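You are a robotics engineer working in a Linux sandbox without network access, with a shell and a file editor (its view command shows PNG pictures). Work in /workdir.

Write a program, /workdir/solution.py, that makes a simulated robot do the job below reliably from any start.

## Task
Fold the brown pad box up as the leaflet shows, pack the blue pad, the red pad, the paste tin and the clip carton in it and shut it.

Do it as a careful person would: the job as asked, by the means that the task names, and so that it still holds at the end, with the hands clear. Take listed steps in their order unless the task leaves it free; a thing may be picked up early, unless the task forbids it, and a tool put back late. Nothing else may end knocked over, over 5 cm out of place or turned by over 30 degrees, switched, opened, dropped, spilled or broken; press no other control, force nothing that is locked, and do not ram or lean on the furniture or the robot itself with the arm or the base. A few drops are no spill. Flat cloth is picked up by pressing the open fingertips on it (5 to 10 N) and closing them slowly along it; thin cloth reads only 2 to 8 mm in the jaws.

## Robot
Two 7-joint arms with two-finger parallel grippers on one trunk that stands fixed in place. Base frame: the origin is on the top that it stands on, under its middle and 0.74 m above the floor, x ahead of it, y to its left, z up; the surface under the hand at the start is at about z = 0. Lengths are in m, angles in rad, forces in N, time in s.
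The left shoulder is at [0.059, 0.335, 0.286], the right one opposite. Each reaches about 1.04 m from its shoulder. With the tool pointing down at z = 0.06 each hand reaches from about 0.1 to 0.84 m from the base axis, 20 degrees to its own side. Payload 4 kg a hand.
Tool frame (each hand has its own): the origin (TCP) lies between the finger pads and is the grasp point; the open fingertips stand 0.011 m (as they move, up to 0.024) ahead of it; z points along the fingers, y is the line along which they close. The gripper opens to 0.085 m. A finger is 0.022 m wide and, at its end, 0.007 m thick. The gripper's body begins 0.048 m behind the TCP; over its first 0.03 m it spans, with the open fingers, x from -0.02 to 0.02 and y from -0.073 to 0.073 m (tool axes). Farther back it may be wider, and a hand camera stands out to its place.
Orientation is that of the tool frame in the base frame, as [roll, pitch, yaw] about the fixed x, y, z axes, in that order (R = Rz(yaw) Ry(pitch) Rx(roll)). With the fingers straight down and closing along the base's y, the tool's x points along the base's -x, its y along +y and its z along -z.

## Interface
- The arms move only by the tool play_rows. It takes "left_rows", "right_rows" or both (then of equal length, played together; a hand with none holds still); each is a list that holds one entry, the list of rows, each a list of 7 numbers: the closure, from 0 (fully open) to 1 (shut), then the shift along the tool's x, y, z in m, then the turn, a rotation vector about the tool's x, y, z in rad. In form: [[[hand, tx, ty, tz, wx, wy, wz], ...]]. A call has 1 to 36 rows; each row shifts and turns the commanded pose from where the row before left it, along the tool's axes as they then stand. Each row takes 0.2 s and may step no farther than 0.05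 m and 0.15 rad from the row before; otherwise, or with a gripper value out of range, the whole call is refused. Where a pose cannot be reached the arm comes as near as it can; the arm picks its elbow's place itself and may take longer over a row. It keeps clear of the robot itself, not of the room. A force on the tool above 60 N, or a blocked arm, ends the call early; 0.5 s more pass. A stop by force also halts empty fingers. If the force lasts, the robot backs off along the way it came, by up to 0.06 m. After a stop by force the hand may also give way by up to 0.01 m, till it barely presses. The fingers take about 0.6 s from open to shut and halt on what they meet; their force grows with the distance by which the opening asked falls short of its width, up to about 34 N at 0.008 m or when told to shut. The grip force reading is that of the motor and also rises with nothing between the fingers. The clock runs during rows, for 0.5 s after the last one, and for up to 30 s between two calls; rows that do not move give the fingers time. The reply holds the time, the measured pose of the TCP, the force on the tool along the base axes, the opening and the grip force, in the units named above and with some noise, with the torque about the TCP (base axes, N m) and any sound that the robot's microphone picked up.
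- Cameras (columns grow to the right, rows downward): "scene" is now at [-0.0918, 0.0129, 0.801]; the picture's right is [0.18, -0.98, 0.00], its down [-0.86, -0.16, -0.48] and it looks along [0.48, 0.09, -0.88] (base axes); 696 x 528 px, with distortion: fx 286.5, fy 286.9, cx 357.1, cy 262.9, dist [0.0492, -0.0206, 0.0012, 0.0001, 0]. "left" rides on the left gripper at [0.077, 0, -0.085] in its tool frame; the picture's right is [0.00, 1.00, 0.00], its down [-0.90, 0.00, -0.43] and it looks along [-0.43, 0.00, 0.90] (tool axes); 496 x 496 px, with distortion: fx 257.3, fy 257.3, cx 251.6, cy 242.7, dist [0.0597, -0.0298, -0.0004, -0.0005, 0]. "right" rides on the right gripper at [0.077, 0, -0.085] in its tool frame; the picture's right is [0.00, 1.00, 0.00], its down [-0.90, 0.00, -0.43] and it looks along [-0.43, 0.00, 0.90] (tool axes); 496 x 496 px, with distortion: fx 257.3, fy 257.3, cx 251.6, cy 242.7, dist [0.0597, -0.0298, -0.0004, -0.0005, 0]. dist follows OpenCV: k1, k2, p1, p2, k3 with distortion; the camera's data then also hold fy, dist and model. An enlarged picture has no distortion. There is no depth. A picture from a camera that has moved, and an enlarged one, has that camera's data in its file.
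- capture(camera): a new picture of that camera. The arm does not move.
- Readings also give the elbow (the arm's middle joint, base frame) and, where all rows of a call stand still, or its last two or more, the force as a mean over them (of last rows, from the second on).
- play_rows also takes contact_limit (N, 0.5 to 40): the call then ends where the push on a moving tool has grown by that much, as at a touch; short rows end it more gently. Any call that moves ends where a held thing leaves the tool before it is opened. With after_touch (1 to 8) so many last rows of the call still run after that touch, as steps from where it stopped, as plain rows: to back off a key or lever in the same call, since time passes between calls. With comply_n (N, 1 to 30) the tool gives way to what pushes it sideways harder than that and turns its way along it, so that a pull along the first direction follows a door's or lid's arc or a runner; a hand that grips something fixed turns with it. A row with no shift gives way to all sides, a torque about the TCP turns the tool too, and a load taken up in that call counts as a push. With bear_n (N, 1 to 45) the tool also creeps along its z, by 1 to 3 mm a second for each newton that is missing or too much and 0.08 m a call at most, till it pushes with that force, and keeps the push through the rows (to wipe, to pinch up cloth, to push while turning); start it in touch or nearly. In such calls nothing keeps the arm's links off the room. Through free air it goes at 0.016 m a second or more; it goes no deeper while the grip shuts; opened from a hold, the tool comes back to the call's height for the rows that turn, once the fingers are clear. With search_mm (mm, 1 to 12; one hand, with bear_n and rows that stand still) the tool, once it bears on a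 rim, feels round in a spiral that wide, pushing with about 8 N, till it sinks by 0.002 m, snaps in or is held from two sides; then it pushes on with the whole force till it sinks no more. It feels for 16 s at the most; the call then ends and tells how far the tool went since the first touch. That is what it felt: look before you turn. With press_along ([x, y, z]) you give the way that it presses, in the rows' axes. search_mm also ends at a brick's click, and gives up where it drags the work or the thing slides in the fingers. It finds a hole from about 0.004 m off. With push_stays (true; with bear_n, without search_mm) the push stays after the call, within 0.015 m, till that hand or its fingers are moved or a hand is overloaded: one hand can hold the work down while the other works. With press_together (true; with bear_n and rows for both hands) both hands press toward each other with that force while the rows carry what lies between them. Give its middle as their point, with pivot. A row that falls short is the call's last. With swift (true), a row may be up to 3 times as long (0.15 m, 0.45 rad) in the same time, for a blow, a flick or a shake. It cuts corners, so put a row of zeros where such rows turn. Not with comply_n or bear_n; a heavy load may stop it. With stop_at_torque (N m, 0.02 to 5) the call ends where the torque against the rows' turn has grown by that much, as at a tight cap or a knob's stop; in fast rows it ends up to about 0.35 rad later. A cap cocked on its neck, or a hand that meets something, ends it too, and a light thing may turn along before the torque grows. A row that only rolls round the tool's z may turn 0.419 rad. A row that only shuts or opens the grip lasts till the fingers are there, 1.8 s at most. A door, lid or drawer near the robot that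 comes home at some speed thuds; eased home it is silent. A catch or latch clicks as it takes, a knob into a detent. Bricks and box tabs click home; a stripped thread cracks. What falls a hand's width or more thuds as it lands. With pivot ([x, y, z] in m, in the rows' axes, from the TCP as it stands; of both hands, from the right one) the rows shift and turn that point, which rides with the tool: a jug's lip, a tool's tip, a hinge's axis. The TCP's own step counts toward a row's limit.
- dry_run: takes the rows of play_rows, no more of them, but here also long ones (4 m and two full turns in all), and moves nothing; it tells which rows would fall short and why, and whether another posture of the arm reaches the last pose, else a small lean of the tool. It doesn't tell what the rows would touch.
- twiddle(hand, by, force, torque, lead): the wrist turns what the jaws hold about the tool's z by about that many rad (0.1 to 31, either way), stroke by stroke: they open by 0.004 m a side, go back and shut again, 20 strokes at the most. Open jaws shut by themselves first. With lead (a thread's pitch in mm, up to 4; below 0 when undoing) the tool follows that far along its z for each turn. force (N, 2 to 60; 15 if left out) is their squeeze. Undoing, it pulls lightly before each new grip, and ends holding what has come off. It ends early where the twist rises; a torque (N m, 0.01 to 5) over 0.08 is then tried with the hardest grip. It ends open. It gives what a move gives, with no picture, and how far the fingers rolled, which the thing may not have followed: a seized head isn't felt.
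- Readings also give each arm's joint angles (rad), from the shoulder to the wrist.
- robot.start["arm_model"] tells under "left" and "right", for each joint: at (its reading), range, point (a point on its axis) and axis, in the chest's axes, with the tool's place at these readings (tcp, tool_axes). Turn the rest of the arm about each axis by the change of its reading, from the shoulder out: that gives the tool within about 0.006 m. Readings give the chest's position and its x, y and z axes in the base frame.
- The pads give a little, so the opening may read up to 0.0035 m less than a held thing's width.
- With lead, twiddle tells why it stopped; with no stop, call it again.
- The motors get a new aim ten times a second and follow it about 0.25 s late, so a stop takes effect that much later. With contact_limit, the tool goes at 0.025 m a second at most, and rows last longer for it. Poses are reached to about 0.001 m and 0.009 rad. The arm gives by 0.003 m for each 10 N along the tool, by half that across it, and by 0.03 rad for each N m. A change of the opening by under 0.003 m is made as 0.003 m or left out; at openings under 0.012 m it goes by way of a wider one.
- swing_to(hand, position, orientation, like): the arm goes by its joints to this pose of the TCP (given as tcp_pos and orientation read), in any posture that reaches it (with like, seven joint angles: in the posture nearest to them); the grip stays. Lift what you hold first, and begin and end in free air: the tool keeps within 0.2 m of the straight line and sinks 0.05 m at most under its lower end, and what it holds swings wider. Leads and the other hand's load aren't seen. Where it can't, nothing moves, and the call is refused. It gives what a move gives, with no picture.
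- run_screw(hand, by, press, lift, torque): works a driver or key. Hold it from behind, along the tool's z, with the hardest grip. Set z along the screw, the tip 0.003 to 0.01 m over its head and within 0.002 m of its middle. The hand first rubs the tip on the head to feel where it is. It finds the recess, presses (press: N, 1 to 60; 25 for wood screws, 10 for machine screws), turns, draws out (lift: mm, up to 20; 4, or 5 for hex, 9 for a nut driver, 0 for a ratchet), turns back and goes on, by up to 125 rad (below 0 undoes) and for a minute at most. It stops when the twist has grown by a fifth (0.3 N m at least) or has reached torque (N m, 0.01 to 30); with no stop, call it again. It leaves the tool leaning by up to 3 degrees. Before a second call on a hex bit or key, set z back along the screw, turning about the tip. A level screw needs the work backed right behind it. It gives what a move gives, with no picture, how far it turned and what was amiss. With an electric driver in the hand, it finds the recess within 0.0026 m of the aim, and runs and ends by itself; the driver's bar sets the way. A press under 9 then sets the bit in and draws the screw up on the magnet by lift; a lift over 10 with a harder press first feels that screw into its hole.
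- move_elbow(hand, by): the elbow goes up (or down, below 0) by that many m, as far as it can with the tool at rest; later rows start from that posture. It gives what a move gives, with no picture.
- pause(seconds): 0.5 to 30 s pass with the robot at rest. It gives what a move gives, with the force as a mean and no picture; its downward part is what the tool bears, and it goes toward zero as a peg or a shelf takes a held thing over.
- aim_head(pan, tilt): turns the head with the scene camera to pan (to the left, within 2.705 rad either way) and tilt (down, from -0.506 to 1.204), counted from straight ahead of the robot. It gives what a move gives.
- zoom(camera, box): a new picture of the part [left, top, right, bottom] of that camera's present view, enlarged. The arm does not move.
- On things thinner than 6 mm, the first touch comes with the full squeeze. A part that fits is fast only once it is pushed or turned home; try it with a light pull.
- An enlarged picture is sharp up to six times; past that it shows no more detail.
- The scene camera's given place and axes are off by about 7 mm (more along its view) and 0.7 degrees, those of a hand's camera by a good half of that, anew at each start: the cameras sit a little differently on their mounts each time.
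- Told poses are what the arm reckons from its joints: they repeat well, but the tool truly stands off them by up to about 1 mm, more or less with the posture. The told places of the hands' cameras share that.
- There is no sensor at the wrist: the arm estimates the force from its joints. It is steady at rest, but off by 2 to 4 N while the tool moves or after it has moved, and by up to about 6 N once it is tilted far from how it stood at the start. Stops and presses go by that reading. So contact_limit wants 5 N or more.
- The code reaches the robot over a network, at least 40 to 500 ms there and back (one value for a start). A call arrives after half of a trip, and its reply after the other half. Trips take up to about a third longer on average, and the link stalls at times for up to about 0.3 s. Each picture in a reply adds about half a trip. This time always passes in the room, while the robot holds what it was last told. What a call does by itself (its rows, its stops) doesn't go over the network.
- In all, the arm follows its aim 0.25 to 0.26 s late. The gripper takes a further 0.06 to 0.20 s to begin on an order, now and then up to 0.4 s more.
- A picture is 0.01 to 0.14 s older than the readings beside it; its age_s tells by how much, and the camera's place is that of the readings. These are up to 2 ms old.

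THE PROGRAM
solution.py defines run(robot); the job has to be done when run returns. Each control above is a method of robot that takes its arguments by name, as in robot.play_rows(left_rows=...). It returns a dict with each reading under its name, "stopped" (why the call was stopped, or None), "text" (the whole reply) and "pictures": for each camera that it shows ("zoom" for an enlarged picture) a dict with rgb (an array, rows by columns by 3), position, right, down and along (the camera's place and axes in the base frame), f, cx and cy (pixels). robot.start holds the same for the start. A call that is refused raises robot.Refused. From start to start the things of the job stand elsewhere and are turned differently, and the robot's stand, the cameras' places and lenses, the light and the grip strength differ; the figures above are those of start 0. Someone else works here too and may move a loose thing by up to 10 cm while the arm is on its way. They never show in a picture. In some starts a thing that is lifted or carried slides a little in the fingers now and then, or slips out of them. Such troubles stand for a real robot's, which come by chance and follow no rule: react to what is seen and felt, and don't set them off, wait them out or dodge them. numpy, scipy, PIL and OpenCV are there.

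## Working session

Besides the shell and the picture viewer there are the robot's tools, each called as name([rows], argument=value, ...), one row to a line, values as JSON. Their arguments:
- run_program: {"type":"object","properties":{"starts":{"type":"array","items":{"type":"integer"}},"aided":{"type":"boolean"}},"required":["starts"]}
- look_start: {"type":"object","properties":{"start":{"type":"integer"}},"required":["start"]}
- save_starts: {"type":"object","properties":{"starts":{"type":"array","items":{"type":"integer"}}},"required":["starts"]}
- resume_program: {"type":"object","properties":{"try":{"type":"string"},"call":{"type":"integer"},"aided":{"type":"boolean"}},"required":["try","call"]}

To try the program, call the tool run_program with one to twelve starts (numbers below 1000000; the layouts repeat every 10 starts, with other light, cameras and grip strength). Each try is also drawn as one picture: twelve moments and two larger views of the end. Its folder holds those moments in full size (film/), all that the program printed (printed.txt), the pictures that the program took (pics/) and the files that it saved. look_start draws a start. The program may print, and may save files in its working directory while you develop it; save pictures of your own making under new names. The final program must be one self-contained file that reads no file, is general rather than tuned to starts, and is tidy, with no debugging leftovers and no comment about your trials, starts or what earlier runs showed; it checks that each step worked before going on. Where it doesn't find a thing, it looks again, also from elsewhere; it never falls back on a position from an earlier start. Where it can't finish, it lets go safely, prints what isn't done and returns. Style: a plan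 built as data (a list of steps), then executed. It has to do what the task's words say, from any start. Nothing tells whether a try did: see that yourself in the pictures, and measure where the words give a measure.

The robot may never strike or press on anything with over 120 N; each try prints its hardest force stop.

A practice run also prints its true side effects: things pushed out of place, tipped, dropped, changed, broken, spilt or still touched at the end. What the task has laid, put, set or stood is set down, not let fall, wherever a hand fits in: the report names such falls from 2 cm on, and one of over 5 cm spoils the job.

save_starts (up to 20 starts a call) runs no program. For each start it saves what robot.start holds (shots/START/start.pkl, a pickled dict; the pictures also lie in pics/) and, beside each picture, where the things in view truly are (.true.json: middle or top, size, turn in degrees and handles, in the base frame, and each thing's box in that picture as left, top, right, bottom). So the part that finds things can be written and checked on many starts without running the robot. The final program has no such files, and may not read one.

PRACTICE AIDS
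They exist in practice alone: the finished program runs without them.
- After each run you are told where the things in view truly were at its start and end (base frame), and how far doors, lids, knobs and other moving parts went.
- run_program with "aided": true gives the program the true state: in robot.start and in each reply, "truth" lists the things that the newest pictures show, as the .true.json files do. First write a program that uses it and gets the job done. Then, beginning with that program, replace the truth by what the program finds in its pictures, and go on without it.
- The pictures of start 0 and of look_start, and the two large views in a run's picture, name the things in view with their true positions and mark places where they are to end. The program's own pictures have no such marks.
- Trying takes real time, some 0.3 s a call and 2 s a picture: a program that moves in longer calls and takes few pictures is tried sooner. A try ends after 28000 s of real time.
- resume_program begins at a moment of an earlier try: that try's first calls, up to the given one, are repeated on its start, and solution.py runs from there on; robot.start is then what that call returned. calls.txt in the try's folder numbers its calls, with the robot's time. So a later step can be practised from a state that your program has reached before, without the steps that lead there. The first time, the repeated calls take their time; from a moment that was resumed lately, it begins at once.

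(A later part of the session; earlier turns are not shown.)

```bash
cd /workdir; cat src/b_arm.py; cat src/c_rig.py
```

```text
# ---------------------------------------------------------------- the robot's shape

FINGER_HALF_WIDTH, FINGER_THICKNESS, SHUT_REACH = 0.011, 0.0065, 0.024
FULL_OPENING = 0.085
Pose = namedtuple("Pose", "at axes opening")

# Capsules (end, end, radius) round the camera mast with its foot, bracket and head.
MAST = [((0, 0, 0.1), (-0.16, 0, 0.72), 0.03), ((0, 0, 0), (0, 0, 0.045), 0.048),
        ((-0.09, 0, 0.085), (0.058, 0, 0.085), 0.022), ((-0.16, 0, 0.8), (-0.16, 0, 0.84), 0.095)]
MAST = [(np.array(a, float), np.array(b, float), r) for a, b, r in MAST]


def closure(opening):
    return float(np.interp(opening, [0, 0.0211, 0.0419, 0.0643, 0.085], [1, 0.75, 0.5, 0.25, 0]))


def reach(opening):
    """How far the fingertips stand ahead of the TCP."""
    return np.sqrt(0.0572 ** 2 - (opening / 2 - 0.0063) ** 2) - 0.033


def hand_spheres(opening):
    """Centres (tool frame) and radii; the first FINGERTIPS of them may touch the work."""
    w, tip = opening / 2, reach(opening)
    rows = [(0, s * (w + y), tip - z, r) for y, z, r in ((0.002, 0.01, 0.01), (0.005, 0.028, 0.012)) for s in (1, -1)]
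    rows += [(0, s * (w * 0.95 + 0.017), tip - 0.052, 0.017) for s in (1, -1)]
    rows += [(0, s * (w * 0.25 + 0.04), -0.062, 0.022) for s in (1, -1)]
    rows += [(0, 0, -0.07, 0.025), (0, 0, -0.11, 0.04), (0.077, 0, -0.095, 0.025)]
    rows += [(0.055, s * 0.022, -0.165, 0.028) for s in (1, -1)]
    rows += [(0, 0, z, 0.045) for z in (-0.16, -0.21, -0.26, -0.31)]
    rows = np.array(rows)
    return rows[:, :3], rows[:, 3]


FINGERTIPS = 4
LINK_RADII = np.array([0.052] * 7 + [0.047] * 4)


def about(axis, angles):
    """Rotations about one axis by many angles."""
    k = np.cross(np.eye(3), axis)
    angles = angles[..., None, None]
    return np.eye(3) + np.sin(angles) * k + (1 - np.cos(angles)) * (k @ k)


class Arm:
    """Kinematics of one arm, for many postures at once."""

    def __init__(self, model, chest):
        self.readings = np.array(model["at"])
        self.axes = unit(model["axis"])
        self.points = np.array(model["point"]) + chest
        self.tcp = np.array(model["tcp"]) + chest
        self.tool = Rotation.from_matrix(np.array(model["tool_axes"]).T).as_matrix()
        self.low, self.high = np.array(model["range"]).T
        tcp, self.upright_tool, points, axes = self.forward(np.zeros(7))
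        self.signs = np.sign(axes[:, 1] + axes[:, 2])
        self.shoulder = np.array([points[0, 0], points[0, 1], points[1, 2]])
        self.upper, self.fore, self.hand = np.diff([points[1, 2], points[3, 2], points[5, 2], tcp[2]])
        self.column = (self.shoulder * [1, 1, 0], self.shoulder, 0.07)

    def forward(self, joints):
        rotation, shift = np.eye(3), np.zeros(joints.shape[:-1] + (3,))
        points, axes = [], []
        for j in range(7):
            points.append(rotation @ self.points[j] + shift)
            axes.append(rotation @ self.axes[j] + 0 * shift)
            rotation = rotation @ about(self.axes[j], joints[..., j] - self.readings[j])
            shift = points[-1] - rotation @ self.points[j]
        return rotation @ self.tcp + shift, rotation @ self.tool, np.stack(points, -2), np.stack(axes, -2)

    def elbow(self, wrist, swivel):
        """The elbow's place, swung out of the upright plane, and the room left in its bend."""
        span = norm(wrist - self.shoulder, axis=-1, keepdims=True)
        along = (wrist - self.shoulder) / span
        across = unit(np.cross(along, UP))
        cosine = (span ** 2 - self.upper ** 2 - self.fore ** 2) / (2 * self.upper * self.fore)
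        bend = np.arccos(np.clip(cosine[..., 0], -1, 1))
        ahead = (span ** 2 + self.upper ** 2 - self.fore ** 2) / (2 * span)
        aside = np.sqrt(np.maximum(self.upper ** 2 - ahead ** 2, 1e-6))
        out = np.cross(across, along) * np.cos(swivel) + across * np.sin(swivel)
        return self.shoulder + along * ahead + out * aside, np.minimum(bend - 0.4, self.high[3] - bend)

    def inverse(self, elbow, wrist, axes):
        """Joint angles for both ways of bending the wrist, stacked on a new first axis."""
        upper, fore = unit(elbow - self.shoulder), unit(wrist - elbow)
        hinge = unit(np.cross(upper, fore))
        q1 = np.arctan2(upper[..., 1], upper[..., 0])
        q2 = np.arccos(np.clip(upper[..., 2], -1, 1))
        side = np.stack([-np.sin(q1), np.cos(q1), 0 * q1], -1)
        q3 = np.arctan2((np.cross(side, hinge) * upper).sum(-1), (side * hinge).sum(-1))
        q4 = np.arccos(np.clip((upper * fore).sum(-1), -1, 1))
        rest = np.stack([np.cross(hinge, fore), hinge, fore], -2) @ axes @ self.upright_tool.T
        q5 = np.arctan2(rest[..., 1, 2], rest[..., 0, 2])
        q6 = np.arccos(np.clip(rest[..., 2, 2], -1, 1))
        q7 = np.arctan2(rest[..., 2, 1], -rest[..., 2, 0])
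        both = [np.stack([q1, q2, q3, q4, q5 + flip, q6 * np.cos(flip), q7 + flip], -1) for flip in (0, np.pi)]
        return wrap(np.array(both) * self.signs)

    def links(self, elbow, wrist):
        """Sphere centres along the upper arm and the forearm."""
        upper = [self.shoulder + (elbow - self.shoulder) * f for f in np.linspace(0.2, 1, 7)]
        fore = [elbow + (wrist - elbow) * f for f in (0.2, 0.4, 0.6, 0.8)]
        return np.stack(upper + fore, -2)

    def spheres(self, joints, opening):
        tcp, axes, points, _ = self.forward(joints)
        offsets, radii = hand_spheres(opening)
        hand = tcp[..., None, :] + offsets @ np.swapaxes(axes, -1, -2)
        links = self.links(points[..., 3, :], points[..., 5, :])
        return np.concatenate([hand, links], -2), np.concatenate([radii, LINK_RADII])


# ---------------------------------------------------------------- the bench

CELL = 0.0125
CELLS = np.arange(-64, 64) * CELL
GROUND = np.stack(np.meshgrid(CELLS, CELLS, [0.0], indexing="ij"), -1)[:, :, 0]


def depth_in(mask):
    """How far each cell lies inside a mask; below zero outside it."""
    return (ndimage.distance_transform_edt(mask) - ndimage.distance_transform_edt(~mask)) * CELL


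class Bench:
    """Where the bench is clear, and how far a point in space is from whatever stands on or round it."""

    def __init__(self, wood, things, board):
        self.wood, self.things, self.board = wood, things, board
        self.footing, self.leeway, self.berth = depth_in(wood), -depth_in(things | board), -depth_in(things)
        heights = np.where(things, np.minimum(3 * depth_in(things), 0.25), 0.001 * ~wood)
        heights[board] = 0.03
        # Behind the robot the arms stay over the bench, for a wall may stand where it ends.
        sides = ConvexHull(GROUND[wood][:, :2]).equations
        rear = sides[sides[:, 0] < -0.3]
        heights[(GROUND[..., :2] @ rear[:, :2].T + rear[:, 2]).max(-1, initial=0) > 0] = 1.0
        self.field = ndimage.distance_transform_edt(heights[..., None] <= np.arange(30) * CELL) * CELL - CELL / 2

    @staticmethod
    def cells(points):
        index = np.rint((points - [CELLS[0], CELLS[0], 0]) / CELL).astype(int)
        return tuple(np.moveaxis(np.clip(index, 0, [len(CELLS) - 1, len(CELLS) - 1, 29]), -1, 0))

    def support(self, points):
        """How far each point lies inside the bench's edge."""
        return self.footing[self.cells(points)[:2]]

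    def margin(self, points):
        """How far each point lies from the things on the bench."""
        return self.leeway[self.cells(points)[:2]]

    def apart(self, points):
        """The same, but for the board."""
        return self.berth[self.cells(points)[:2]]

    def room(self, centres, radii):
        return (self.field[self.cells(centres)] - radii).min(-1)


# ---------------------------------------------------------------- choosing how to do a stroke

SWIVELS = rad(np.array([0, -20, 20, -40, 40, -60, 60, -80, 80]))
HOVER = 0.1
ENOUGH = 0.025
Option = namedtuple("Option", "penalty keys axes place")
Menu = namedtuple("Menu", "options at axes centres clear first", defaults=[0])
Way = namedtuple("Way", "hand option cost joints start centres")
HAND_RADII = hand_spheres(0)[1]
BODY_RADII = np.concatenate([HAND_RADII, LINK_RADII])


def hovering(pose, height=HOVER):
    """The pose raised so that the fingertips are at least that high."""
    tip = pose.at[2] + pose.axes[2, 2] * reach(pose.opening) - abs(pose.axes[2, 1]) * pose.opening / 2
    return pose._replace(at=pose.at + UP * max(height - tip, 0.0))


def tightness(clearance):
    return np.where(clearance < 0, np.inf, 3 * np.maximum(1 - clearance / ENOUGH, 0) ** 2)


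def to_capsules(centres, radii, capsules):
    return np.min([(to_segment(centres, a, b) - radii).min(-1) - r for a, b, r in capsules], 0)


def make_menu(options, obstacles=()):
    """The options in which the hand clears the bench and, at each key pose, (points, how many spheres may touch)."""
    at = np.array([[key.at for key in option.keys] for option in options])
    axes = np.array([[key.axes for key in option.keys] for option in options])
    shapes = np.array([hand_spheres(key.opening)[0] for key in options[0].keys])
    centres = at[:, :, None] + shapes @ np.swapaxes(axes, -1, -2)
    clear = (centres[..., 2] - HAND_RADII)[..., FINGERTIPS:].min((1, 2))
    for k, (points, first) in enumerate(obstacles):
        clear = np.minimum(clear, 2 * gap(centres[:, k, first:], HAND_RADII[first:], points, 0.002))
    kept = np.flatnonzero(clear > 0)
    return Menu([options[i] for i in kept], at[kept], axes[kept], centres[kept], clear[kept])


def placed(menu, box):
    """A menu that was made in the box's own frame, for the place where the box lies."""
    rotation, shift = box.frame()
    return menu._replace(at=menu.at @ rotation.T + shift, axes=rotation @ menu.axes,
                         centres=menu.centres @ rotation.T + shift)


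def ways(arms, hand, menu, bench, now=None, most=None):
    """The options that this hand can carry out, each in its two best postures, the cheapest first."""
    if not menu:
        return []
    arm = arms[hand]
    fixed = MAST + [arms[OTHER[hand]].column]
    wrist = menu.at - menu.axes[..., 2] * arm.hand
    clear = np.minimum(menu.clear, to_capsules(menu.centres, HAND_RADII, fixed + [arm.column]).min(1))
    clear = np.minimum(clear, bench.room(menu.centres[..., menu.first:, :], HAND_RADII[menu.first:]).min(1))
    alive = np.flatnonzero((clear > 0) & (arm.elbow(wrist, 0.0)[1].min(1) > 0.04))
    if not len(alive):
        return []
    wrist, axes = wrist[alive, None], menu.axes[alive, None]
    elbow, _ = arm.elbow(wrist, SWIVELS[:, None, None])
    links = arm.links(elbow, wrist)
    room = np.min([to_capsules(links, LINK_RADII, fixed), bench.room(links, LINK_RADII), links[..., 2].min(-1) - 0.12], (0, -1))
    joints = arm.inverse(elbow, wrist, axes)
    joints[..., 1:, :] = joints[..., :1, :] + np.cumsum(wrap(np.diff(joints, axis=-2)), -2)
    margin = np.minimum(joints - arm.low, arm.high - joints).min((-1, -2))
    cost = (np.array([menu.options[i].penalty for i in alive])[:, None] + 0.3 * np.abs(SWIVELS)
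            + tightness(np.minimum(clear[alive, None], room))
            + np.where(margin < 0.04, np.inf, 1.5 * np.maximum(1 - margin / 0.3, 0) ** 2)
            + np.abs(np.diff(joints, axis=-2)).max((-1, -2), initial=0.8) - 0.8)
    if now is not None:
        cost = cost + 0.12 * np.abs(joints[..., 0, :] - now).max(-1)
    bend, cost = cost.argmin(0), cost.min(0)
    cost[cost > np.sort(cost, 1)[:, 1:2]] = np.inf
    order = np.argsort(cost, None)[:np.isfinite(cost).sum()]
    if most and len(order) > most:
        order = np.append(order[:(most + 1) // 2], order[np.linspace((most + 1) // 2, len(order) - 1, most // 2, dtype=int)])
    return [Way(hand, menu.options[alive[n]], cost[n, s], joints[bend[n, s], n, s, 0],
                Pose(menu.at[alive[n], 0], menu.axes[alive[n], 0], menu.options[alive[n]].keys[0].opening),
                np.concatenate([menu.centres[alive[n]], links[n, s]], -2))
            for n, s in zip(*np.unravel_index(order, cost.shape))]


def pairs(workers, helpers, stroke, count=1):
    """The cheapest (cost, worker, helper) in which the two arms keep clear of each other."""
    found = []
    if not helpers:
        return found
    bodies = np.array([helper.centres for helper in helpers])
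    costs = np.array([helper.cost for helper in helpers])
    spots = np.array([helper.option.place for helper in helpers])
    for worker in workers:
        total = costs + stroke.twist(worker.option.place, spots)
        limit = found[-1][0] - worker.cost if len(found) == count else np.inf
        for mine, theirs in stroke.meetings:
            near = np.flatnonzero(total < limit)
            swept = worker.centres[mine].reshape(-1, 3)
            room = gap(bodies[near, theirs], BODY_RADII, swept, np.resize(BODY_RADII, len(swept)))
            total[near] += tightness(room - 0.01)
        if total.min() < limit:
            found.append((worker.cost + total.min(), worker, helpers[total.argmin()]))
            found = sorted(found, key=lambda pair: pair[0])[:count]
    return found

# ---------------------------------------------------------------- moving the arms

class Rig:
    """The robot, with the poses that its hands were last told to take."""

    def __init__(self, robot):
        self.robot = robot
        self.reading = robot.start
        chest = np.array(robot.start["chest position"])
        self.arms = {hand: Arm(robot.start["arm_model"][hand], chest) for hand in HANDS}
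        self.aim = {hand: self.measured(hand) for hand in HANDS}
        self.random = np.random.default_rng(0)
        self.bench = None

    def call(self, control, **arguments):
        reply = getattr(self.robot, control)(**arguments)
        if "left_tcp_pos" in reply:
            self.reading = reply
        return reply

    def measured(self, hand):
        axes = Rotation.from_euler("xyz", self.reading[hand + "_orientation"]).as_matrix()
        opening = float(np.clip(self.reading[hand + "_gripper_width"], 0, FULL_OPENING))
        return Pose(np.array(self.reading[hand + "_tcp_pos"], float), axes, opening * (opening > 0.002))

    def settle(self, hand):
        """Go on from where the hand has come to stand."""
        self.aim[hand] = self.measured(hand)._replace(opening=self.aim[hand].opening)
        return self.aim[hand]

    def force(self, hand):
        return np.array(self.reading[hand + "_contact_force"], float)

    def joints(self, hand):
        return np.array(self.reading[hand + "_joint angles"], float)

    def body(self, hand):
        return self.arms[hand].spheres(self.joints(hand), self.aim[hand].opening)

    def shape(self):
        """Spheres round the whole robot but its head."""
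        posts = MAST[:-1] + [arm.column for arm in self.arms.values()]
        parts = [(np.linspace(a, b, 24)[:22], np.full(22, r)) for a, b, r in posts] + [self.body(hand) for hand in HANDS]
        return np.vstack([centres for centres, _ in parts]), np.concatenate([radii for _, radii in parts]) + 0.012

    def lag(self, hand):
        """How far the hand stands from where it was sent."""
        return self.measured(hand).at - self.aim[hand].at

    @staticmethod
    def between(start, poses, step):
        """The poses with others put in, so that each is one row from the one before."""
        path = []
        for pose in poses:
            spin = Rotation.from_matrix(start.axes.T @ pose.axes).as_rotvec()
            count = max(1, int(np.ceil(max(norm(pose.at - start.at) / step, norm(spin) / 0.14))))
            for f in np.arange(1, count + 1) / count:
                path.append(Pose(start.at + (pose.at - start.at) * f,
                                 start.axes @ Rotation.from_rotvec(spin * f).as_matrix(),
                                 start.opening + (pose.opening - start.opening) * f))
            start = pose
        return path

    @staticmethod
    def rows(start, path):
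        return [[[closure(b.opening), *map(float, (b.at - a.at) @ a.axes),
                  *map(float, Rotation.from_matrix(a.axes.T @ b.axes).as_rotvec())]
                 for a, b in zip([start] + path, path)]]

    def play(self, poses, step=0.04, **options):
        """Take each hand through its poses; tells whether that ran to its end."""
        paths = {hand: self.between(self.aim[hand], list(poses[hand]), step) for hand in poses}
        length = max(map(len, paths.values()))
        for first in range(0, length, 36):
            parts = {hand: (path + path[-1:] * length)[first:min(first + 36, length)] for hand, path in paths.items()}
            rows = {hand + "_rows": self.rows(self.aim[hand], part) for hand, part in parts.items()}
            stopped = self.call("play_rows", **rows, **options)["stopped"]
            for hand, part in parts.items():
                self.aim[hand] = self.measured(hand)._replace(opening=part[-1].opening) if stopped else part[-1]
            if stopped:
                return False
        return True

    def move(self, hand, *poses, **options):
        return self.play({hand: poses}, **options)

    def shift(self, hand, by, **options):
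        return self.move(hand, self.aim[hand]._replace(at=self.aim[hand].at + by), **options)

    def grip(self, hand, opening):
        if abs(opening - self.aim[hand].opening) > 0.001:
            self.move(hand, self.aim[hand]._replace(opening=opening))

    def reaches(self, hand, poses):
        """Whether the arm can follow these poses from the posture that it has."""
        reply = self.robot.dry_run(**{hand + "_rows": self.rows(self.aim[hand], list(poses))})
        return "fall short" not in reply["text"]

    def rise(self, hand):
        pose = hovering(self.aim[hand])
        if pose.at[2] > self.aim[hand].at[2] + 0.005:
            self.move(hand, pose)

    def clearance(self, hand, joints, obstacles):
        """The room round an arm that travels through these postures."""
        arm, other = self.arms[hand], self.arms[OTHER[hand]]
        centres, radii = arm.spheres(joints, self.aim[hand].opening)
        n = len(radii) - len(LINK_RADII)
        upper = np.stack([centres[..., n, :], centres[..., n + 2, :], centres[..., n + 4, :]], -2)
        folded = norm(centres[..., :n, None, :] - upper[..., None, :, :], axis=-1).min(-1) - radii[:n] - LINK_RADII[0]
        return np.min([to_capsules(centres, radii, MAST + [other.column]),
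                       to_capsules(centres[..., :n, :], radii[:n], [arm.column]), folded.min(-1),
                       gap(centres, radii, *self.body(OTHER[hand])), (centres[..., 2] - radii).min(-1) - 0.05,
                       gap(centres[..., :n, :], radii[:n], obstacles[obstacles[:, 2] > 0.045], 0.005),
                       self.bench.room(centres, radii)], 0)

    def route(self, hand, goal, obstacles):
        """Postures to pass through on a clear way to the goal, or None."""
        arm, start = self.arms[hand], self.joints(hand)
        at_start, at_goal = self.clearance(hand, np.array([start, goal]), obstacles)
        if at_goal < -0.012:
            return None
        for stops, count, scatter in ((0, 1, 0), (1, 60, 0.25), (1, 150, 0.5), (2, 200, 0.4), (2, 400, 0.7)):
            mix = np.sort(self.random.uniform(0, 1, (count, stops, 7)), 1)
            vias = start + (goal - start) * mix + self.random.normal(0, scatter, mix.shape) * [1, .6, 1, .6, 1, 1, 1]
            vias = np.clip(vias - [0, scatter / 2, 0, 0, 0, 0, 0], arm.low + 0.1, arm.high - 0.1)
            corners = np.concatenate([np.tile(start, (count, 1, 1)), vias, np.tile(goal, (count, 1, 1))], 1)
            legs = np.diff(corners, axis=1)
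            good = np.arange(count)
            for samples in (4, 24):
                joints = corners[good, :-1, None] + legs[good, :, None] * np.linspace(0, 1, samples + 2)[1:-1, None]
                wanted = np.minimum(at_start + 0.04 * np.abs(joints - start).max(-1),
                                    at_goal + 0.04 * np.abs(joints - goal).max(-1))
                room = self.clearance(hand, joints, obstacles) - np.minimum(wanted, 0.025) + 0.006
                good = good[room.min((1, 2)) > 0]
                if not len(good):
                    break
            else:
                return corners[good[norm(legs[good], axis=-1).sum(1).argmin()], 1:]
        return None

    def swing(self, hand, goal, pose=None, halvings=3):
        """Go straight by the joints, in hops short enough for swing_to to take the same way."""
        arm, start = self.arms[hand], self.joints(hand)
        tcp, axes, _, _ = arm.forward(np.linspace(start, goal, 12))
        direct = to_segment(tcp, tcp[0], tcp[-1] + 1e-6).max() < 0.14 and tcp[:, 2].min() > tcp[[0, -1], 2].min() - 0.03
        if direct or not halvings:
            end = pose or Pose(tcp[-1], axes[-1], 0)
            try:
                reply = self.call("swing_to", hand=hand, position=end.at.tolist(), like=goal.tolist(),
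                                  orientation=Rotation.from_matrix(end.axes).as_euler("xyz").tolist())
            except self.robot.Refused:
                print('    room', self.clearance(hand, np.array([start, goal]), np.zeros((0, 3))), start, goal)  #D
                if not halvings:
                    return False
            else:
                end = self.measured(hand) if reply["stopped"] else end
                self.aim[hand] = end._replace(opening=self.aim[hand].opening)
                return not reply["stopped"]
        return self.swing(hand, (start + goal) / 2, None, halvings - 1) and self.swing(hand, goal, pose, halvings - 1)

    def travel(self, hand, pose, joints, obstacles):
        """Bring a hand through free air to a pose, in the posture given."""
        self.rise(hand)
        if np.abs(joints - self.joints(hand)).max() < 0.03:
            return self.move(hand, pose._replace(opening=self.aim[hand].opening))
        route = self.route(hand, joints, obstacles)
        return (route is not None and all(self.swing(hand, via) for via in route[:-1])
                and self.swing(hand, route[-1], pose))

    def park(self, hand, obstacles):
        """Take a hand up and out to its own side."""
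        shoulder = self.arms[hand].shoulder
        at = shoulder + [0.36, 0.16 * np.sign(shoulder[1]), 0.0]
        if norm(self.aim[hand].at - at) < 0.05:
            return True
        menu = make_menu([Option(0, [Pose(at, tool_axes(-UP, level(a)), 0.0)], None, None) for a in np.arange(8) * np.pi / 4])
        return any(self.travel(hand, way.start, way.joints, obstacles)
                   for way in ways(self.arms, hand, menu, self.bench, self.joints(hand))[:3])

    def take_places(self, wanted, obstacles):
        """Bring each hand over the start of its way, in an order that keeps them apart."""
        waiting = list(wanted)
        for attempt in range(3):
            for way in waiting + waiting[:1]:
                if any(way is other for other in waiting) and self.travel(way.hand, way.start, way.joints, obstacles):
                    waiting = [other for other in waiting if other is not way]
            if not waiting:
                return True
            blocker = OTHER[waiting[attempt % len(waiting)].hand]
            self.park(blocker, obstacles)
            waiting += [way for way in wanted if way.hand == blocker and all(way is not other for other in waiting)]
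        return False

    def bear(self, hand, push, idle=None):
        """Lower a hand that stands on or just over the work till it presses with about that force."""
        depth = 0.004 + push / 5000 if idle is None else 0.002
        idle = self.force(hand)[2] if idle is None else idle
        for _ in range(5):
            self.shift(hand, -UP * depth, step=0.004)
            missing = push - (self.force(hand)[2] - idle)
            if missing < 0.12 * push:
                return True
            depth = min(missing / 2600, 0.006)
        return False
```

```bash
cd /workdir; sed -n 1,330p src/d_strokes.py
```

```text
# ---------------------------------------------------------------- strokes of the fingers
# Poses are worked out in the box's own frame; a Hand goes through them at the place where the box lies.

ORIGIN = Box((0, 0, 0))
STIFFNESS = np.array([1500.0, 2600.0])  # of the arm at the fingertip, level and upright, N/m
SIDEWAYS = (0, 15, -15, 28, -28, 40, -40)


def grid(vs, us):
    return list(itertools.product(vs, us))


BASE_SPOTS = grid((-0.04, 0, 0.035), (-0.07, -0.035, 0, 0.035, 0.07))
REAR_SPOTS = grid((-0.045, -0.02), (-0.085, -0.06, -0.03, 0, 0.03, 0.06, 0.085))
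MIDDLE_SPOTS = grid((-0.02, 0.005, 0.025), (-0.085, -0.055, -0.025, 0.025, 0.055, 0.085))
LID_SPOTS = grid((-0.145, -0.18), (-0.09, -0.06, -0.02, 0.02, 0.06, 0.09))
TUCK_SPOTS = grid((-0.16, -0.175), (-0.08, -0.04, 0, 0.04, 0.08))
FRONT_PARTS = ("front", "rim", "inner")
LID_PARTS = ("back", "lid", "tuck", "left wing", "right wing")


def half_span(axes, way):
    """How far the tip of the shut fingers extends from its middle along a direction."""
    return FINGER_HALF_WIDTH * abs(axes[:, 0] @ way) + FINGER_THICKNESS * abs(axes[:, 1] @ way)


def stylus(point, axes, *normals):
    """Shut fingers whose tip rests against the planes through a point that have these normals."""
    middle = point + sum(normal * half_span(axes, normal) for normal in normals)
    return Pose(middle - axes[:, 2] * SHUT_REACH, axes, 0.0)


def edge_on(point, axes, toward, normal):
    """Shut fingers that touch a face at a point, with that edge of their tip that lies toward a direction."""
    across = unit(toward - axes[:, 2] * (toward @ axes[:, 2]))
    middle = -across * half_span(axes, across)
    middle = middle + normal * (half_span(axes, normal) - middle @ normal)
    return Pose(point + middle - axes[:, 2] * SHUT_REACH, axes, 0.0)


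def free_leans(leans, count=8, cameras=4):
    """(penalty, orientation) for fingers that may lean and face any way."""
    for lean in leans:
        for toward in np.arange(count if lean else 1) * 2 * np.pi / count:
            for camera in np.arange(cameras) * 2 * np.pi / cameras:
                yield (lean / 40) ** 2, leaning(level(toward), lean, level(toward + camera))


def square_leans(out, sideways, outward, cameras=(0, 1, 2, 3)):
    """(penalty, orientation) for fingers that keep one face square to a level direction."""
    for side, radial, camera in itertools.product(sideways, outward, cameras):
        axes = turn(out, rad(side)) @ leaning(out, radial, turn(UP, camera * np.pi / 2) @ out)
        yield (side / 40) ** 2 + (radial / 20) ** 2, axes


class Hand:
    """One hand at work on the box in a chosen way, with poses and forces in the box's own frame."""

    def __init__(self, job, way):
        self.job, self.rig, self.name = job, job.rig, way.hand
        self.axes, self.place, self.keys = way.option.axes, way.option.place, way.option.keys

    def world(self, poses):
        rotation, shift = self.job.box.frame()
        return [Pose(rotation @ pose.at + shift, rotation @ pose.axes, pose.opening) for pose in poses]

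    def move(self, *poses, **options):
        ended = self.rig.move(self.name, *self.world(poses), **options)
        show(self.rig, self.name, sys._getframe(1).f_code.co_name[:4] + str(sys._getframe(1).f_lineno))  #D
        if not ended:
            raise Stuck(f"the {self.name} hand was stopped")

    def shift(self, by, **options):
        self.rig.shift(self.name, self.job.box.way(*by), **options)

    def grip(self, opening):
        self.rig.grip(self.name, opening)

    def bear(self, push, idle=None):
        self.rig.bear(self.name, push, idle)

    def force(self):
        return self.rig.force(self.name) @ self.job.box.frame()[0]

    def lag(self):
        return self.rig.lag(self.name) @ self.job.box.frame()[0]

    def opening(self):
        return self.rig.measured(self.name).opening


class Stroke:
    """Something that one hand does to the box while the other holds it."""

    moving = ()                      # the panels that it moves
    stages = ()                      # the folds at each key pose
    result = {}                      # the folds that it leaves
    spots = BASE_SPOTS               # where the other hand may hold the box down
    meetings = ((slice(None), -1),)  # key poses of the two hands that occur together
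    hover = HOVER
    hold = 35                        # the push of the hand that holds, N
    fair = 1.3                       # what it costs where there is plenty of room

    def perform(self, hand, helper):
        raise NotImplementedError

    def settle(self, helper):
        """The other hand takes hold."""
        spot = helper.keys[1]
        helper.move(*[spot._replace(at=spot.at + UP * height) for height in (0.012, 0.002)])
        helper.bear(self.hold)

    def choices(self):
        """(penalty, orientation, place) for each way of doing it."""
        raise NotImplementedError

    def keys(self, axes, place):
        """The poses that stand for the whole stroke."""
        raise NotImplementedError

    def twist(self, place, spots):
        """A penalty for each spot, by how readily the box would turn when held there."""
        return norm(spots, axis=1) * 3

    def helper(self, box):
        return Hold(self.spots, self.swept(box))

    def swept(self, box):
        return np.vstack([box.folded(stage).standing() for stage in ({}, *self.stages)])

    def obstacles(self, box):
        return [(box.standing(), 0)] + [(box.folded(stage).standing(self.moving), FINGERTIPS) for stage in self.stages]

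    def menus(self, box):
        """The options of each hand that takes part, in the box's own frame."""
        box = box.moved(ORIGIN.place)
        helper, own = self.helper(box), self.menu(box)
        return [own] if helper is None else [own, own if helper is self else helper.menu(box)]

    def menu(self, box):
        options = []
        for penalty, axes, place in self.choices():
            keys = self.keys(axes, place)
            options.append(Option(penalty, [hovering(keys[0], self.hover)] + keys, axes, place))
        return make_menu(options, self.obstacles(box))


class Hold(Stroke):
    """Shut fingers that press the box on the bench."""

    def __init__(self, spots, around):
        self.spots, self.around = spots, around

    def choices(self):
        return [(penalty, axes, spot) for penalty, axes in free_leans((0, 15, 28, 40)) for spot in self.spots]

    def keys(self, axes, place):
        return [stylus(np.array([*place, CARD]), axes, UP)]

    def obstacles(self, box):
        return [(box.standing(), 0), (self.around, 0)]


class Crease(Stroke):
    """Take a flat flap up by its edge and fold it past upright, so that it keeps a set."""

    outside, hold = 0.009, 40

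    def __init__(self, flap, places, over, rest, spots=BASE_SPOTS, carried=(), press=0, edge=13):
        self.flap, self.places, self.over, self.spots, self.press, self.edge = flap, places, over, spots, press, edge
        self.moving = (flap, *carried)
        self.hinge, self.out = (np.array([*pair, 0.0]) for pair in PANELS[flap][1:3])
        self.length = max((ORIGIN.spread(name, PANELS[name].outline) - self.hinge) @ self.out
                          for name in self.moving[:1 + (flap == "rim")][-1:]).max()
        self.stages = [{}, {flap: 60}, {flap: over}]
        self.result = {flap: rest}

    def choices(self):
        return [(penalty + 0.3 * (camera % 2), axes, place) for camera in range(4) for place in self.places
                for penalty, axes in square_leans(self.out, SIDEWAYS, (0, -10), [camera])]

    def twist(self, place, spots):
        return (((spots - self.hinge[:2]) @ np.cross(UP, self.out)[:2] - place) / 0.055) ** 2

    def tip(self, axes, place, s, z):
        """The tip s out from the hinge and z over the bench."""
        return stylus(self.hinge + np.cross(UP, self.out) * place + self.out * s + UP * z, axes, self.out, UP)

    @staticmethod
    def under(radius, degrees):
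        """(s, z) of a point on the flap's outer face."""
        c, s = np.cos(rad(degrees)), np.sin(rad(degrees))
        return radius * c + CARD / 2 * s, CARD / 2 + radius * s - CARD / 2 * c

    def lifting(self, push, degrees):
        """Where to send the tip so that it pushes along the flap and carries its edge by friction."""
        c, s = np.cos(rad(degrees)), np.sin(rad(degrees))
        along = push * np.interp(degrees, (35, 60), (1, 0.6))
        across = 0.35 * self.edge * np.interp(degrees, (0, 12, 35, 60), (0.2, 1, 1, 0.7))
        return self.under(self.length, degrees) + (along * np.array([-c, -s]) + across * np.array([-s, c])) / STIFFNESS

    def tipping(self):
        angles = np.linspace(80, self.over, 9)
        return [self.under(self.length * np.interp(a, (110, 140), (0.6, 0.9)), a) for a in angles]

    def keys(self, axes, place):
        spots = [(self.length + self.outside, 0), self.under(0.7 * self.length, 60), self.tipping()[-1]]
        return [self.tip(axes, place, *spot) for spot in spots]

    def follow(self, hand, spots, beyond):
        hand.move(*[self.tip(hand.axes, hand.place, s + beyond, z) for s, z in spots])

    def lift(self, hand, push):
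        """Carry the edge up by friction. Tells how far beyond its expected place the edge lies, or None if it slipped."""
        outside, pushing = self.length + self.outside, self.length - push / STIFFNESS[0]
        self.follow(hand, [(outside, 0.014), (outside, 0.003), (outside - 0.002, -0.003), (self.length, -0.003),
                           (pushing, -0.003), (pushing, -0.003)], 0)
        beyond = hand.lag() @ self.out - push / STIFFNESS[0]
        for angles in ((2, 2), (3, 3), (9, 15), (21, 27, 33)):
            self.follow(hand, [self.lifting(push, a) for a in angles], beyond)
            felt = hand.force() @ (self.out * np.cos(rad(angles[-1])) + UP * np.sin(rad(angles[-1])))
            if felt < 0.3 * push:
                return None
            s, z = self.lifting(push, angles[-1]) + [beyond + hand.lag() @ self.out, hand.lag()[2]]
            beyond -= np.clip((push - felt) / 1800, -0.002, 0.004)
        self.follow(hand, [self.lifting(push, a) for a in (40, 47, 54, 60)], beyond)
        return float(np.clip(s - np.sqrt(max(self.length ** 2 - z ** 2, 0)), -0.003, 0.003))

    def perform(self, hand, helper):
        for push in self.edge * np.array([1, 1.25, 1.5]):
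            beyond = self.lift(hand, push)
            if beyond is not None:
                break
            hand.shift(UP * 0.006)
        else:
            raise Stuck(f"the {self.flap} slipped off the fingertip")
        print('   beyond', beyond)  #D
        # The flap stays a little raised, so the tip can now come under it.
        self.follow(hand, [(self.length + 0.005, z) for z in (self.lifting(self.edge, 60)[1], 0.003)], beyond)
        idle = hand.force()[2]
        depth = self.length * np.sin(rad(22)) - 0.004
        scoop = [np.subtract(self.under(self.length - 0.003, a), (0, depth)) for a in range(22, 60, 7)]
        self.follow(hand, scoop + self.tipping(), beyond)
        if self.press:
            hand.bear(self.press, idle)
        self.follow(hand, self.tipping()[::-2] + [(0.03, 0.7 * self.length)], beyond)


class Ear(Stroke):
    """Sweep an ear round its hinge, well past square."""

    back, hold = -58, 28

    def __init__(self, ear, over):
        self.ear, self.over = ear, over
        self.side = {PANELS[ear].parent: 88}
        self.moving = (ear,)
        self.stages = [{}, {ear: 10}, {ear: 80}, {ear: over}]
        self.result = {ear: 0.6 * (over - 22)}

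    def choices(self):
        return [(penalty, axes, None) for penalty, axes in free_leans((0, 12, 24, 34))]

    def against(self, axes, degrees, off=0.0):
        panel = PANELS[self.ear]
        box = ORIGIN.folded({**self.side, self.ear: degrees})
        spot = box.at(panel.hinge[0] + 0.034 * panel.out[0], np.sign(panel.hinge[1]) * 0.1575, 0, self.ear)
        normal, down, depth = box.way(0, 0, -1, self.ear), axes[:, 2], 0.022
        across = normal - down * (normal @ down)
        beside = (half_span(axes, normal) + depth * max(-normal @ down, 0) + off) / (across @ across)
        return stylus(spot + across * beside + down * depth, axes)

    def keys(self, axes, place):
        return [self.against(axes, self.back, 0.004)] + [self.against(axes, a) for a in (10, 80, self.over)]

    def perform(self, hand, helper):
        hand.move(hand.keys[1], *[self.against(hand.axes, a) for a in np.linspace(-45, self.over, 15)])
        hand.move(*[self.against(hand.axes, a) for a in np.linspace(self.over, 75, 5)[1:]], self.against(hand.axes, 70, 0.004))


class Raise(Stroke):
    """Pinch a standing flap and draw the wall that carries it up by it."""

    over = 100

    def __init__(self):
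        self.stages = [self.folds(a) for a in (0, self.over / 2, self.over)]

    def keys(self, axes, place):
        return [self.pinching(axes, place, *key) for key in ((0, 0.045), (self.over / 2,), (self.over,))]

    def pinching(self, axes, place, angle, opening=0.0):
        start, now = (ORIGIN.folded(self.folds(a)) for a in (0, angle))
        axes = now.frame(self.carrier)[0] @ start.frame(self.carrier)[0].T @ axes
        return Pose(now.at(*self.spot(place), self.carrier) - axes[:, 2] * SHUT_REACH, axes, opening)

    def perform(self, hand, helper):
        hand.move(*[self.pinching(hand.axes, hand.place, 0, w) for w in (0.045, 0.03, 0.015, 0.005, 0, 0, 0)])
        hand.move(*[self.pinching(hand.axes, hand.place, a) for a in np.linspace(0, self.over, 13)])
        hand.move(*[self.pinching(hand.axes, hand.place, a) for a in np.linspace(0.9, 0.6, 4) * self.over])
        hand.grip(0.04)
        hand.shift(-0.04 * self.pinching(hand.axes, hand.place, 0.6 * self.over).axes[:, 2])


class RaiseFront(Raise):
    moving, spots, carrier = FRONT_PARTS, MIDDLE_SPOTS, "inner"
    result = {"front": 45, "rim": 50}

    def choices(self):
        return [(penalty, axes, place) for place in (0, 0.03, -0.03, 0.06, -0.06)
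                for penalty, axes in square_leans(AHEAD, SIDEWAYS[:5], (0,), (1, 3))]

    def twist(self, place, spots):
        return ((spots[:, 1] - place) / 0.12) ** 2 + (0.064 - spots[:, 0]) * 8

    def folds(self, angle):
        return {"front": angle, "rim": 90 - 0.85 * angle}

    def spot(self, place):
        return 0.137, place, CARD / 2


class RaiseBack(Raise):
    moving, carrier, fair = LID_PARTS, "lid", 3.2
    result = {"back": 33, "lid": 4}

    def choices(self):
        return [((lean + 38) ** 2 / 700 + (8 - tilt) / 20, turn(AHEAD, rad(tilt * side)) @ axes, side)
                for side in (1, -1) for tilt in (8, 0) for lean in (-55, -45, -35, -25, -15) for _, axes in square_leans(LEFT, (lean,), (0,), (1, 3))]
```

```bash
cd /workdir; sed -n 330,657p src/d_strokes.py
```

```text
    def twist(self, place, spots):
        return ((spots[:, 1] - 0.05 * place) / 0.12) ** 2 + (spots[:, 0] + 0.064) * 8

    def folds(self, angle):
        return {"back": angle, "lid": -0.16 * angle}

    def spot(self, place):
        return -0.175, place * 0.1123, 0.019


class Roll(Stroke):
    """Shut fingers roll the inner wall over the ears and down, so that its crease breaks."""

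    moving, spots = FRONT_PARTS, REAR_SPOTS
    stages = [{}, {"front": 90, "rim": 55}, {"front": 90, "rim": 90}, {"front": 90, "rim": 95, "inner": 55}]
    result = {"front": 49, "rim": 64, "inner": 30}
    # (v, z) of the tip's rear edge
    path = [(0.12, 0.02), (0.085, 0.025), (0.068, 0.03), (0.066, 0.045), (0.056, 0.056), (0.04, 0.058), (0.03, 0.054),
            (0.026, 0.046), (0.026, 0.036), (0.029, 0.026), (0.034, 0.018), (0.038, 0.014)]

    def choices(self):
        return [(penalty + abs(place), axes, place) for place in (0, 0.03, -0.03)
                for penalty, axes in square_leans(AHEAD, SIDEWAYS[:5], (0, 10), (1, 3))]

    @staticmethod
    def tip(axes, place, v, z):
        return stylus(np.array([v, place, z]), axes, AHEAD, UP)

    def keys(self, axes, place):
        return [self.tip(axes, place, *self.path[k]) for k in (0, 3, 7, 11)]

    def perform(self, hand, helper):
        hand.move(hand.keys[1])
        hand.move(*[self.tip(hand.axes, hand.place, *spot) for spot in self.path[:9]], step=0.007)
        for spot in self.path[9:]:
            hand.move(self.tip(hand.axes, hand.place, *spot), step=0.006)
            if hand.force()[2] > 25:
                break
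        hand.move(*[self.tip(hand.axes, hand.place, *spot) for spot in self.path[9:3:-1]], step=0.01)


class Pinch(Stroke):
    """One finger holds the front wall up while the other brings the inner wall down and its tabs home."""

    moving, spots = FRONT_PARTS, REAR_SPOTS
    hold = 30
    result = dict.fromkeys(FRONT_PARTS + ("left side", "right side", "left front ear", "right front ear"), 90)
    stages = [{}, {"front": 90}, {"front": 90, "rim": 100}, result]
    # (v, z) of the outer fingertip, outward lean, opening
    path = [(0.118, 0.022, 36, 0.085), (0.085, 0.03, 36, 0.085), (0.064, 0.037, 36, 0.085), (0.064, 0.037, 36, 0.043),
            (0.064, 0.034, 22, 0.038), (0.064, 0.028, 7, 0.033), (0.064, 0.018, 0, 0.029), (0.0645, 0.006, 0, 0.029)]

    def choices(self):
        return [(penalty + abs(place), axes, place) for place in (0, 0.03, -0.03)
                for penalty, axes in square_leans(AHEAD, SIDEWAYS[:5], (0,), (1, 3))]

    @staticmethod
    def astride(axes, place, v, z, lean, opening):
        axes = turn(LEFT, rad(lean)) @ axes
        front = axes[:, 1] * np.sign(axes[0, 1])
        tip = np.array([v, place, z + FINGER_HALF_WIDTH * abs(axes[2, 0])])
        return Pose(tip - front * opening / 2 - axes[:, 2] * reach(opening), axes, opening)

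    def keys(self, axes, place):
        return [self.astride(axes, place, *self.path[k]) for k in (0, 2, 5, 7)]

    def perform(self, hand, helper):
        def astride(*spot):
            return self.astride(hand.axes, hand.place, *spot)

        hand.move(hand.keys[1])
        for a, b in zip(self.path, self.path[1:]):
            hand.move(*[astride(*spot) for spot in np.linspace(a, b, 7)[1:]])
        hand.move(*[astride(0.0655, 0.006, 0, w) for w in np.repeat((0.022, 0.016, 0.01), 3)])
        hand.grip(0)
        # Rocking the hand lifts the inner wall a little, so that its tabs pass over the base.
        for lean in (5, 10, 0, 10, 15, 0):
            if hand.opening() < 0.012:
                break
            hand.move(*[astride(0.0655, 0.006, lean, hand.opening())._replace(opening=0)] * 3)
        hand.grip(0.035)


class Close(Stroke):
    """Shut fingers push the lid up and over from behind, back the rear wall, and at last press the lid home."""

    moving, hover = LID_PARTS, 0.17
    ajar, start = 62, 29
    stages = [{}, {"back": 90}, {"back": 90, "lid": ajar}, {"back": 90, "lid": 80}, {"back": 90, "lid": 90}]
    result = {"back": 88, "lid": 92, "tuck": 87}
    meetings = ((3, 1), (3, 2), (4, 2), (4, 3), (5, 3))

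    def choices(self):
        return [(penalty + 4 * abs(place), axes, place) for place in (0, 0.025, -0.025)
                for penalty, axes in square_leans(-AHEAD, SIDEWAYS[:5], (0, 10), (0, 2))]

    def helper(self, box):
        return Tuck()

    def twist(self, place, spots):
        return 20 * np.abs(spots - place)

    @staticmethod
    def behind(axes, place, angle, off=0.0):
        """The tip behind the lid, which stands at that angle from flat."""
        box = ORIGIN.folded({"back": min(angle, 90), "lid": max(angle - 90, 0)})
        if angle < 90:
            return stylus(box.at(-0.2255, place, 0, "lid") - UP * 0.014 - AHEAD * off, axes, -AHEAD, UP)
        spot = box.at(np.interp(angle, (90, 110, 150), (-0.21, -0.205, -0.165)), place, -off, "lid")
        return edge_on(spot, axes, AHEAD, box.way(0, 0, -1, "lid"))

    @staticmethod
    def backing(axes, place, z, off=0.0):
        return stylus(np.array([-0.0655 - off, place, z]), axes, -AHEAD, UP)

    @staticmethod
    def pressing(axes, place, z):
        return stylus(np.array([-0.01, place, z]), axes, UP)

    def keys(self, axes, place):
        return ([self.behind(axes, place, *a) for a in ((self.start, 0.015), (90,), (90 + self.ajar,))]
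                + [self.backing(axes, place, 0.028), self.pressing(axes, place, 0.056)])

    def settle(self, helper):
        near = Tuck.stopping(helper.axes, helper.place, 0.01)
        helper.move(hovering(near), near, helper.keys[1])

    def perform(self, hand, helper):
        rear, front = (hand.axes, hand.place), (helper.axes, helper.place)
        hand.move(hand.keys[1], *[self.behind(*rear, a) for a in np.linspace(self.start, 120, 16)])
        out = Tuck.stopping(*front, 0.06)
        helper.move(out)
        hand.move(*[self.behind(*rear, a) for a in np.linspace(120, 90 + self.ajar, 10)])
        hand.job.look({"back": 90, "lid": self.ajar}, ("tuck",))
        tuck = hand.job.box.folds["tuck"]
        over = Tuck.on_tuck(*front, self.ajar, tuck, 0.012)
        helper.move(out._replace(at=np.append(out.at[:2], over.at[2])), over,
                    Tuck.on_tuck(*front, self.ajar + 2, tuck + 10), step=0.015)
        hand.move(self.behind(*rear, 90 + self.ajar, 0.008), self.backing(*rear, 0.08, 0.015),
                  self.backing(*rear, 0.028, 0.015), step=0.02)
        hand.move(self.backing(*rear, 0.028, -0.003), step=0.005)
        for spot in Tuck.path:
            helper.move(Tuck.on_tuck(*front, *spot), step=0.004)
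        helper.shift(AHEAD * 0.001)
        hand.move(self.backing(*rear, 0.028, 0.006), self.backing(*rear, 0.075, 0.006),
                  self.pressing(*rear, 0.075), self.pressing(*rear, 0.056))
        helper.shift((0.03, 0, 0.005))
        hand.move(self.pressing(*rear, 0.043), step=0.002)
        hand.move(self.pressing(*rear, 0.055), step=0.003)


class Tuck(Stroke):
    """Shut fingers keep the tray from sliding, then fold the tuck in behind the front wall."""

    moving = LID_PARTS + FRONT_PARTS
    stages = [{}, {"back": 90, "lid": Close.ajar}, {"back": 90, "lid": 80}]
    # (lid, tuck, how far the tip is sent into the card)
    path = [(64, 70, -0.002), (65, 85, -0.004), (66, 100, -0.006), (70, 102, -0.007), (74, 102, -0.007), (78, 100, -0.007)]

    def choices(self):
        return [(penalty / 4 + 4 * abs(place), axes, place) for place in (0, 0.025, -0.025)
                for penalty, axes in square_leans(AHEAD, SIDEWAYS[:3], (30,), (1, 3))]

    @staticmethod
    def stopping(axes, place, off=0.0):
        return edge_on(np.array([0.0655 + off, place, 0.025]), axes, -AHEAD, AHEAD)

    @staticmethod
    def on_tuck(axes, place, lid, tuck, off=0.0):
        box = ORIGIN.folded({"back": 90, "lid": lid, "tuck": tuck})
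        return edge_on(box.at(-0.2425, place, -off, "tuck"), axes, -AHEAD, box.way(0, 0, -1, "tuck"))

    def keys(self, axes, place):
        return [self.stopping(axes, place), self.on_tuck(axes, place, Close.ajar, 45), self.on_tuck(axes, place, 78, 100)]



# ---------------------------------------------------------------- sliding the box and carrying things

def detour(start, via, goal, room, scale, count):
    """A short path of even steps, near a first guess, along which room(points) stays above zero as far as it can."""
    random = np.random.default_rng(0)
    blend = np.maximum(1 - np.abs(np.linspace(0, 4, 25)[:, None] - np.arange(5)), 0)
    corners = np.array([start, (start + via) / 2, via, (via + goal) / 2, goal])
    for scatter in np.geomspace(0.07, 0.004, 40):
        trials = corners + blend[::6, 1:4] @ random.normal(0, scatter, (50, 3, len(start))) / scale
        trials[0] = corners
        paths = blend @ trials
        steps = norm(np.diff(paths, axis=1) * scale, axis=-1)
        costs = np.sqrt(24 * (steps ** 2).sum(1)) + 20 * (np.maximum(-room(paths)[:, 1:], 0) * (0.02 + steps) * 12).sum(1)
        corners = trials[costs.argmin()]
    along = np.append(0, np.cumsum(steps[costs.argmin()]))
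    even = np.linspace(0, along[-1], count + 1)
    return np.column_stack([np.interp(even, along, column) for column in paths[costs.argmin()].T]), costs.min()


def scattered(points, places):
    """Points of the box, for many places of it."""
    return points @ np.swapaxes(about(UP, places[..., 2]), -1, -2) + places[..., None, :] * [1, 1, 0]


class Slide(Stroke):
    """Both hands press on the flat blank and take it through some places."""

    hold, tolerance = 10, 0.025
    spots = (grid((0.135, 0.085, 0.0, -0.085, -0.14, -0.2), (-0.09, 0, 0.09))
             + grid((0.085, 0, -0.085), (-0.138, 0.138)) + grid((-0.24,), (-0.07, 0, 0.07)))

    def __init__(self, box, places):
        self.steps = [Box([*box.local(Box(place).at(0, 0))[:2], place[2] - box.place[2]]) for place in places]
        self.meetings = [(k, k) for k in range(len(places) + 1)]

    def choices(self):
        return [(penalty, axes, spot) for penalty, axes in free_leans((0, 25), 6) for spot in self.spots]

    def keys(self, axes, place):
        return [stylus(step.at(*place, CARD), axes, UP) for step in self.steps]

    def twist(self, place, spots):
        return (0.22 / np.maximum(norm(spots - place, axis=1), 0.01)) ** 3

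    def helper(self, box):
        return self

    def perform(self, hand, helper):
        rig, paths = hand.rig, {}
        for one in (hand, helper):
            self.settle(one)
            depth = rig.aim[one.name].at[2] - one.keys[1].at[2]
            paths[one.name] = [pose._replace(at=pose.at + UP * depth) for pose in one.world(one.keys[1:])]
        count = int(max(norm(b.at - a.at) for path in paths.values() for a, b in zip(path, path[1:])) / 0.012) + 1
        rig.play({name: [a._replace(at=at) for a, b in zip(path, path[1:]) for at in np.linspace(a.at, b.at, count + 1)[1:]]
                  for name, path in paths.items()})
        for one in (hand, helper): show(rig, one.name, 'drag')  #D


class Tow(Slide):
    """One hand pinches a side that stands, and takes the box through some places."""

    tolerance = 0.008

    def __init__(self, box, places):
        super().__init__(box, places)
        self.sides = [side for side, name in ((1, "left side"), (-1, "right side")) if box.folds[name] > 60]

    def choices(self):
        return [(penalty, axes, (v, side * 0.119, 0.03)) for side in self.sides for v in (0, 0.03, -0.03)
                for penalty, axes in square_leans(LEFT, SIDEWAYS, (0,), (1, 3))]

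    def keys(self, axes, place):
        turned = [step.frame()[0] @ axes for step in self.steps]
        return [Pose(step.at(*place) - axes[:, 2] * SHUT_REACH, axes, 0.03) for step, axes in zip(self.steps, turned)]

    def obstacles(self, box):
        return [(box.standing(), FINGERTIPS)] * 2

    def helper(self, box):
        return None

    def perform(self, hand):
        hand.move(hand.keys[1])
        hand.grip(0)
        hand.move(*[key._replace(opening=0) for key in hand.keys[1:]], step=0.015)
        hand.grip(0.03)


Thing = namedtuple("Thing", "at heading")  # the middle of its underside, and the direction of its length


class Pack:
    """Take a thing from above and set it down in the tray."""

    fair = 2.0

    def __init__(self, name, width, lengthwise, spot):
        self.name, self.width, self.spot = name, width, spot
        self.cameras = (np.pi / 2, -np.pi / 2) if lengthwise else (0, np.pi)
        self.round = name == "paste tin"

    def holding(self, arm, at, camera, opening, most=3):
        """The grip on the thing when its underside is at a point; near the shoulder the wrist has to lean away."""
        away = (at - arm.shoulder) * [1, 1, 0]
        axes = leaning(unit(away), np.clip((0.27 - norm(away)) * 170, 0, most), level(camera))
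        return Pose(at - axes[:, 2] * (reach(self.width) + 0.002), axes, opening)

    def taking(self, arm, thing, camera):
        return self.holding(arm, thing.at, camera, min(self.width + 0.022, FULL_OPENING))

    def paths(self, arms, hand, bench, thing, box):
        """Ways for the thing's underside, on either side of the mast: low, but over the wall of the tray."""
        lid = box.standing(set(PANELS) - set(LID_PARTS))
        lid = lid[lid[:, 2] > 0.042][::2] * [1, 1, 0]
        keep_off = [(np.array(spot), distance) for spot, distance in (
            ((0.02, 0, 0), 0.135), ((-0.05, 0, 0), 0.135), (arms[hand].column[0], 0.21), (arms[OTHER[hand]].column[0], 0.16))]

        def room(points):
            points = points @ np.eye(2, 3)
            return np.min([norm(points - spot, axis=-1) - distance for spot, distance in keep_off]
                          + [bench.support(points) - 0.05, bench.apart(points) - 0.06,
                             gap(points[..., None, :], 0.0, lid, 0.07)], 0)

        start, goal = thing.at[:2], box.at(*self.spot)[:2]
        vias = [(start + goal) / 2]
        if to_segment(np.zeros(2), start, goal) < 0.16:
            vias = [side * 0.17 * unit(goal - start)[::-1] * [1, -1] for side in (1, -1)]
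        for via in vias:
            points = detour(start, via, goal, room, 1.0, 12)[0] @ np.eye(2, 3)
            outside = (np.abs(box.local(points)[:, :2]) - [0.066, 0.121]).max(1)
            points[:, 2] = np.where(outside < 0.11, 0.052, 0.04)
            if gap(points * [1, 1, 0], 0.0, lid, 0.05) > 0 and bench.support(points).min() > 0.01:
                yield points

    def menu(self, arms, hand, bench, thing, box):
        picks = np.arange(8) * np.pi / 4 if self.round else np.add(self.cameras, thing.heading)
        arm, options = arms[hand], []
        for points in self.paths(arms, hand, bench, thing, box):
            along = np.linspace(0, 1, len(points))
            for pick, put, extra, timing in itertools.product(picks, self.cameras, (0, -1, 1), (1, 0.5, 2)):
                spin = wrap(box.place[2] + np.pi / 2 + put - pick) + 2 * np.pi * extra
                if abs(spin) < 4.5:
                    take = self.taking(arm, thing, pick)
                    carried = [self.holding(arm, point, pick + spin * f ** timing, self.width, 3 + 40 * f * (1 - f))
                               for point, f in zip(points, along)]
                    leave = self.holding(arm, box.at(*self.spot, CARD), pick + spin, self.width)
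                    options.append(Option(0.15 * abs(spin) + 0.2 * abs(np.log(timing)),
                                          [hovering(take, 0.12), take, *carried, leave], None, pick - thing.heading))
        return options and make_menu(options, [(box.standing(), FINGERTIPS)] * len(options[0].keys))._replace(first=8)
```

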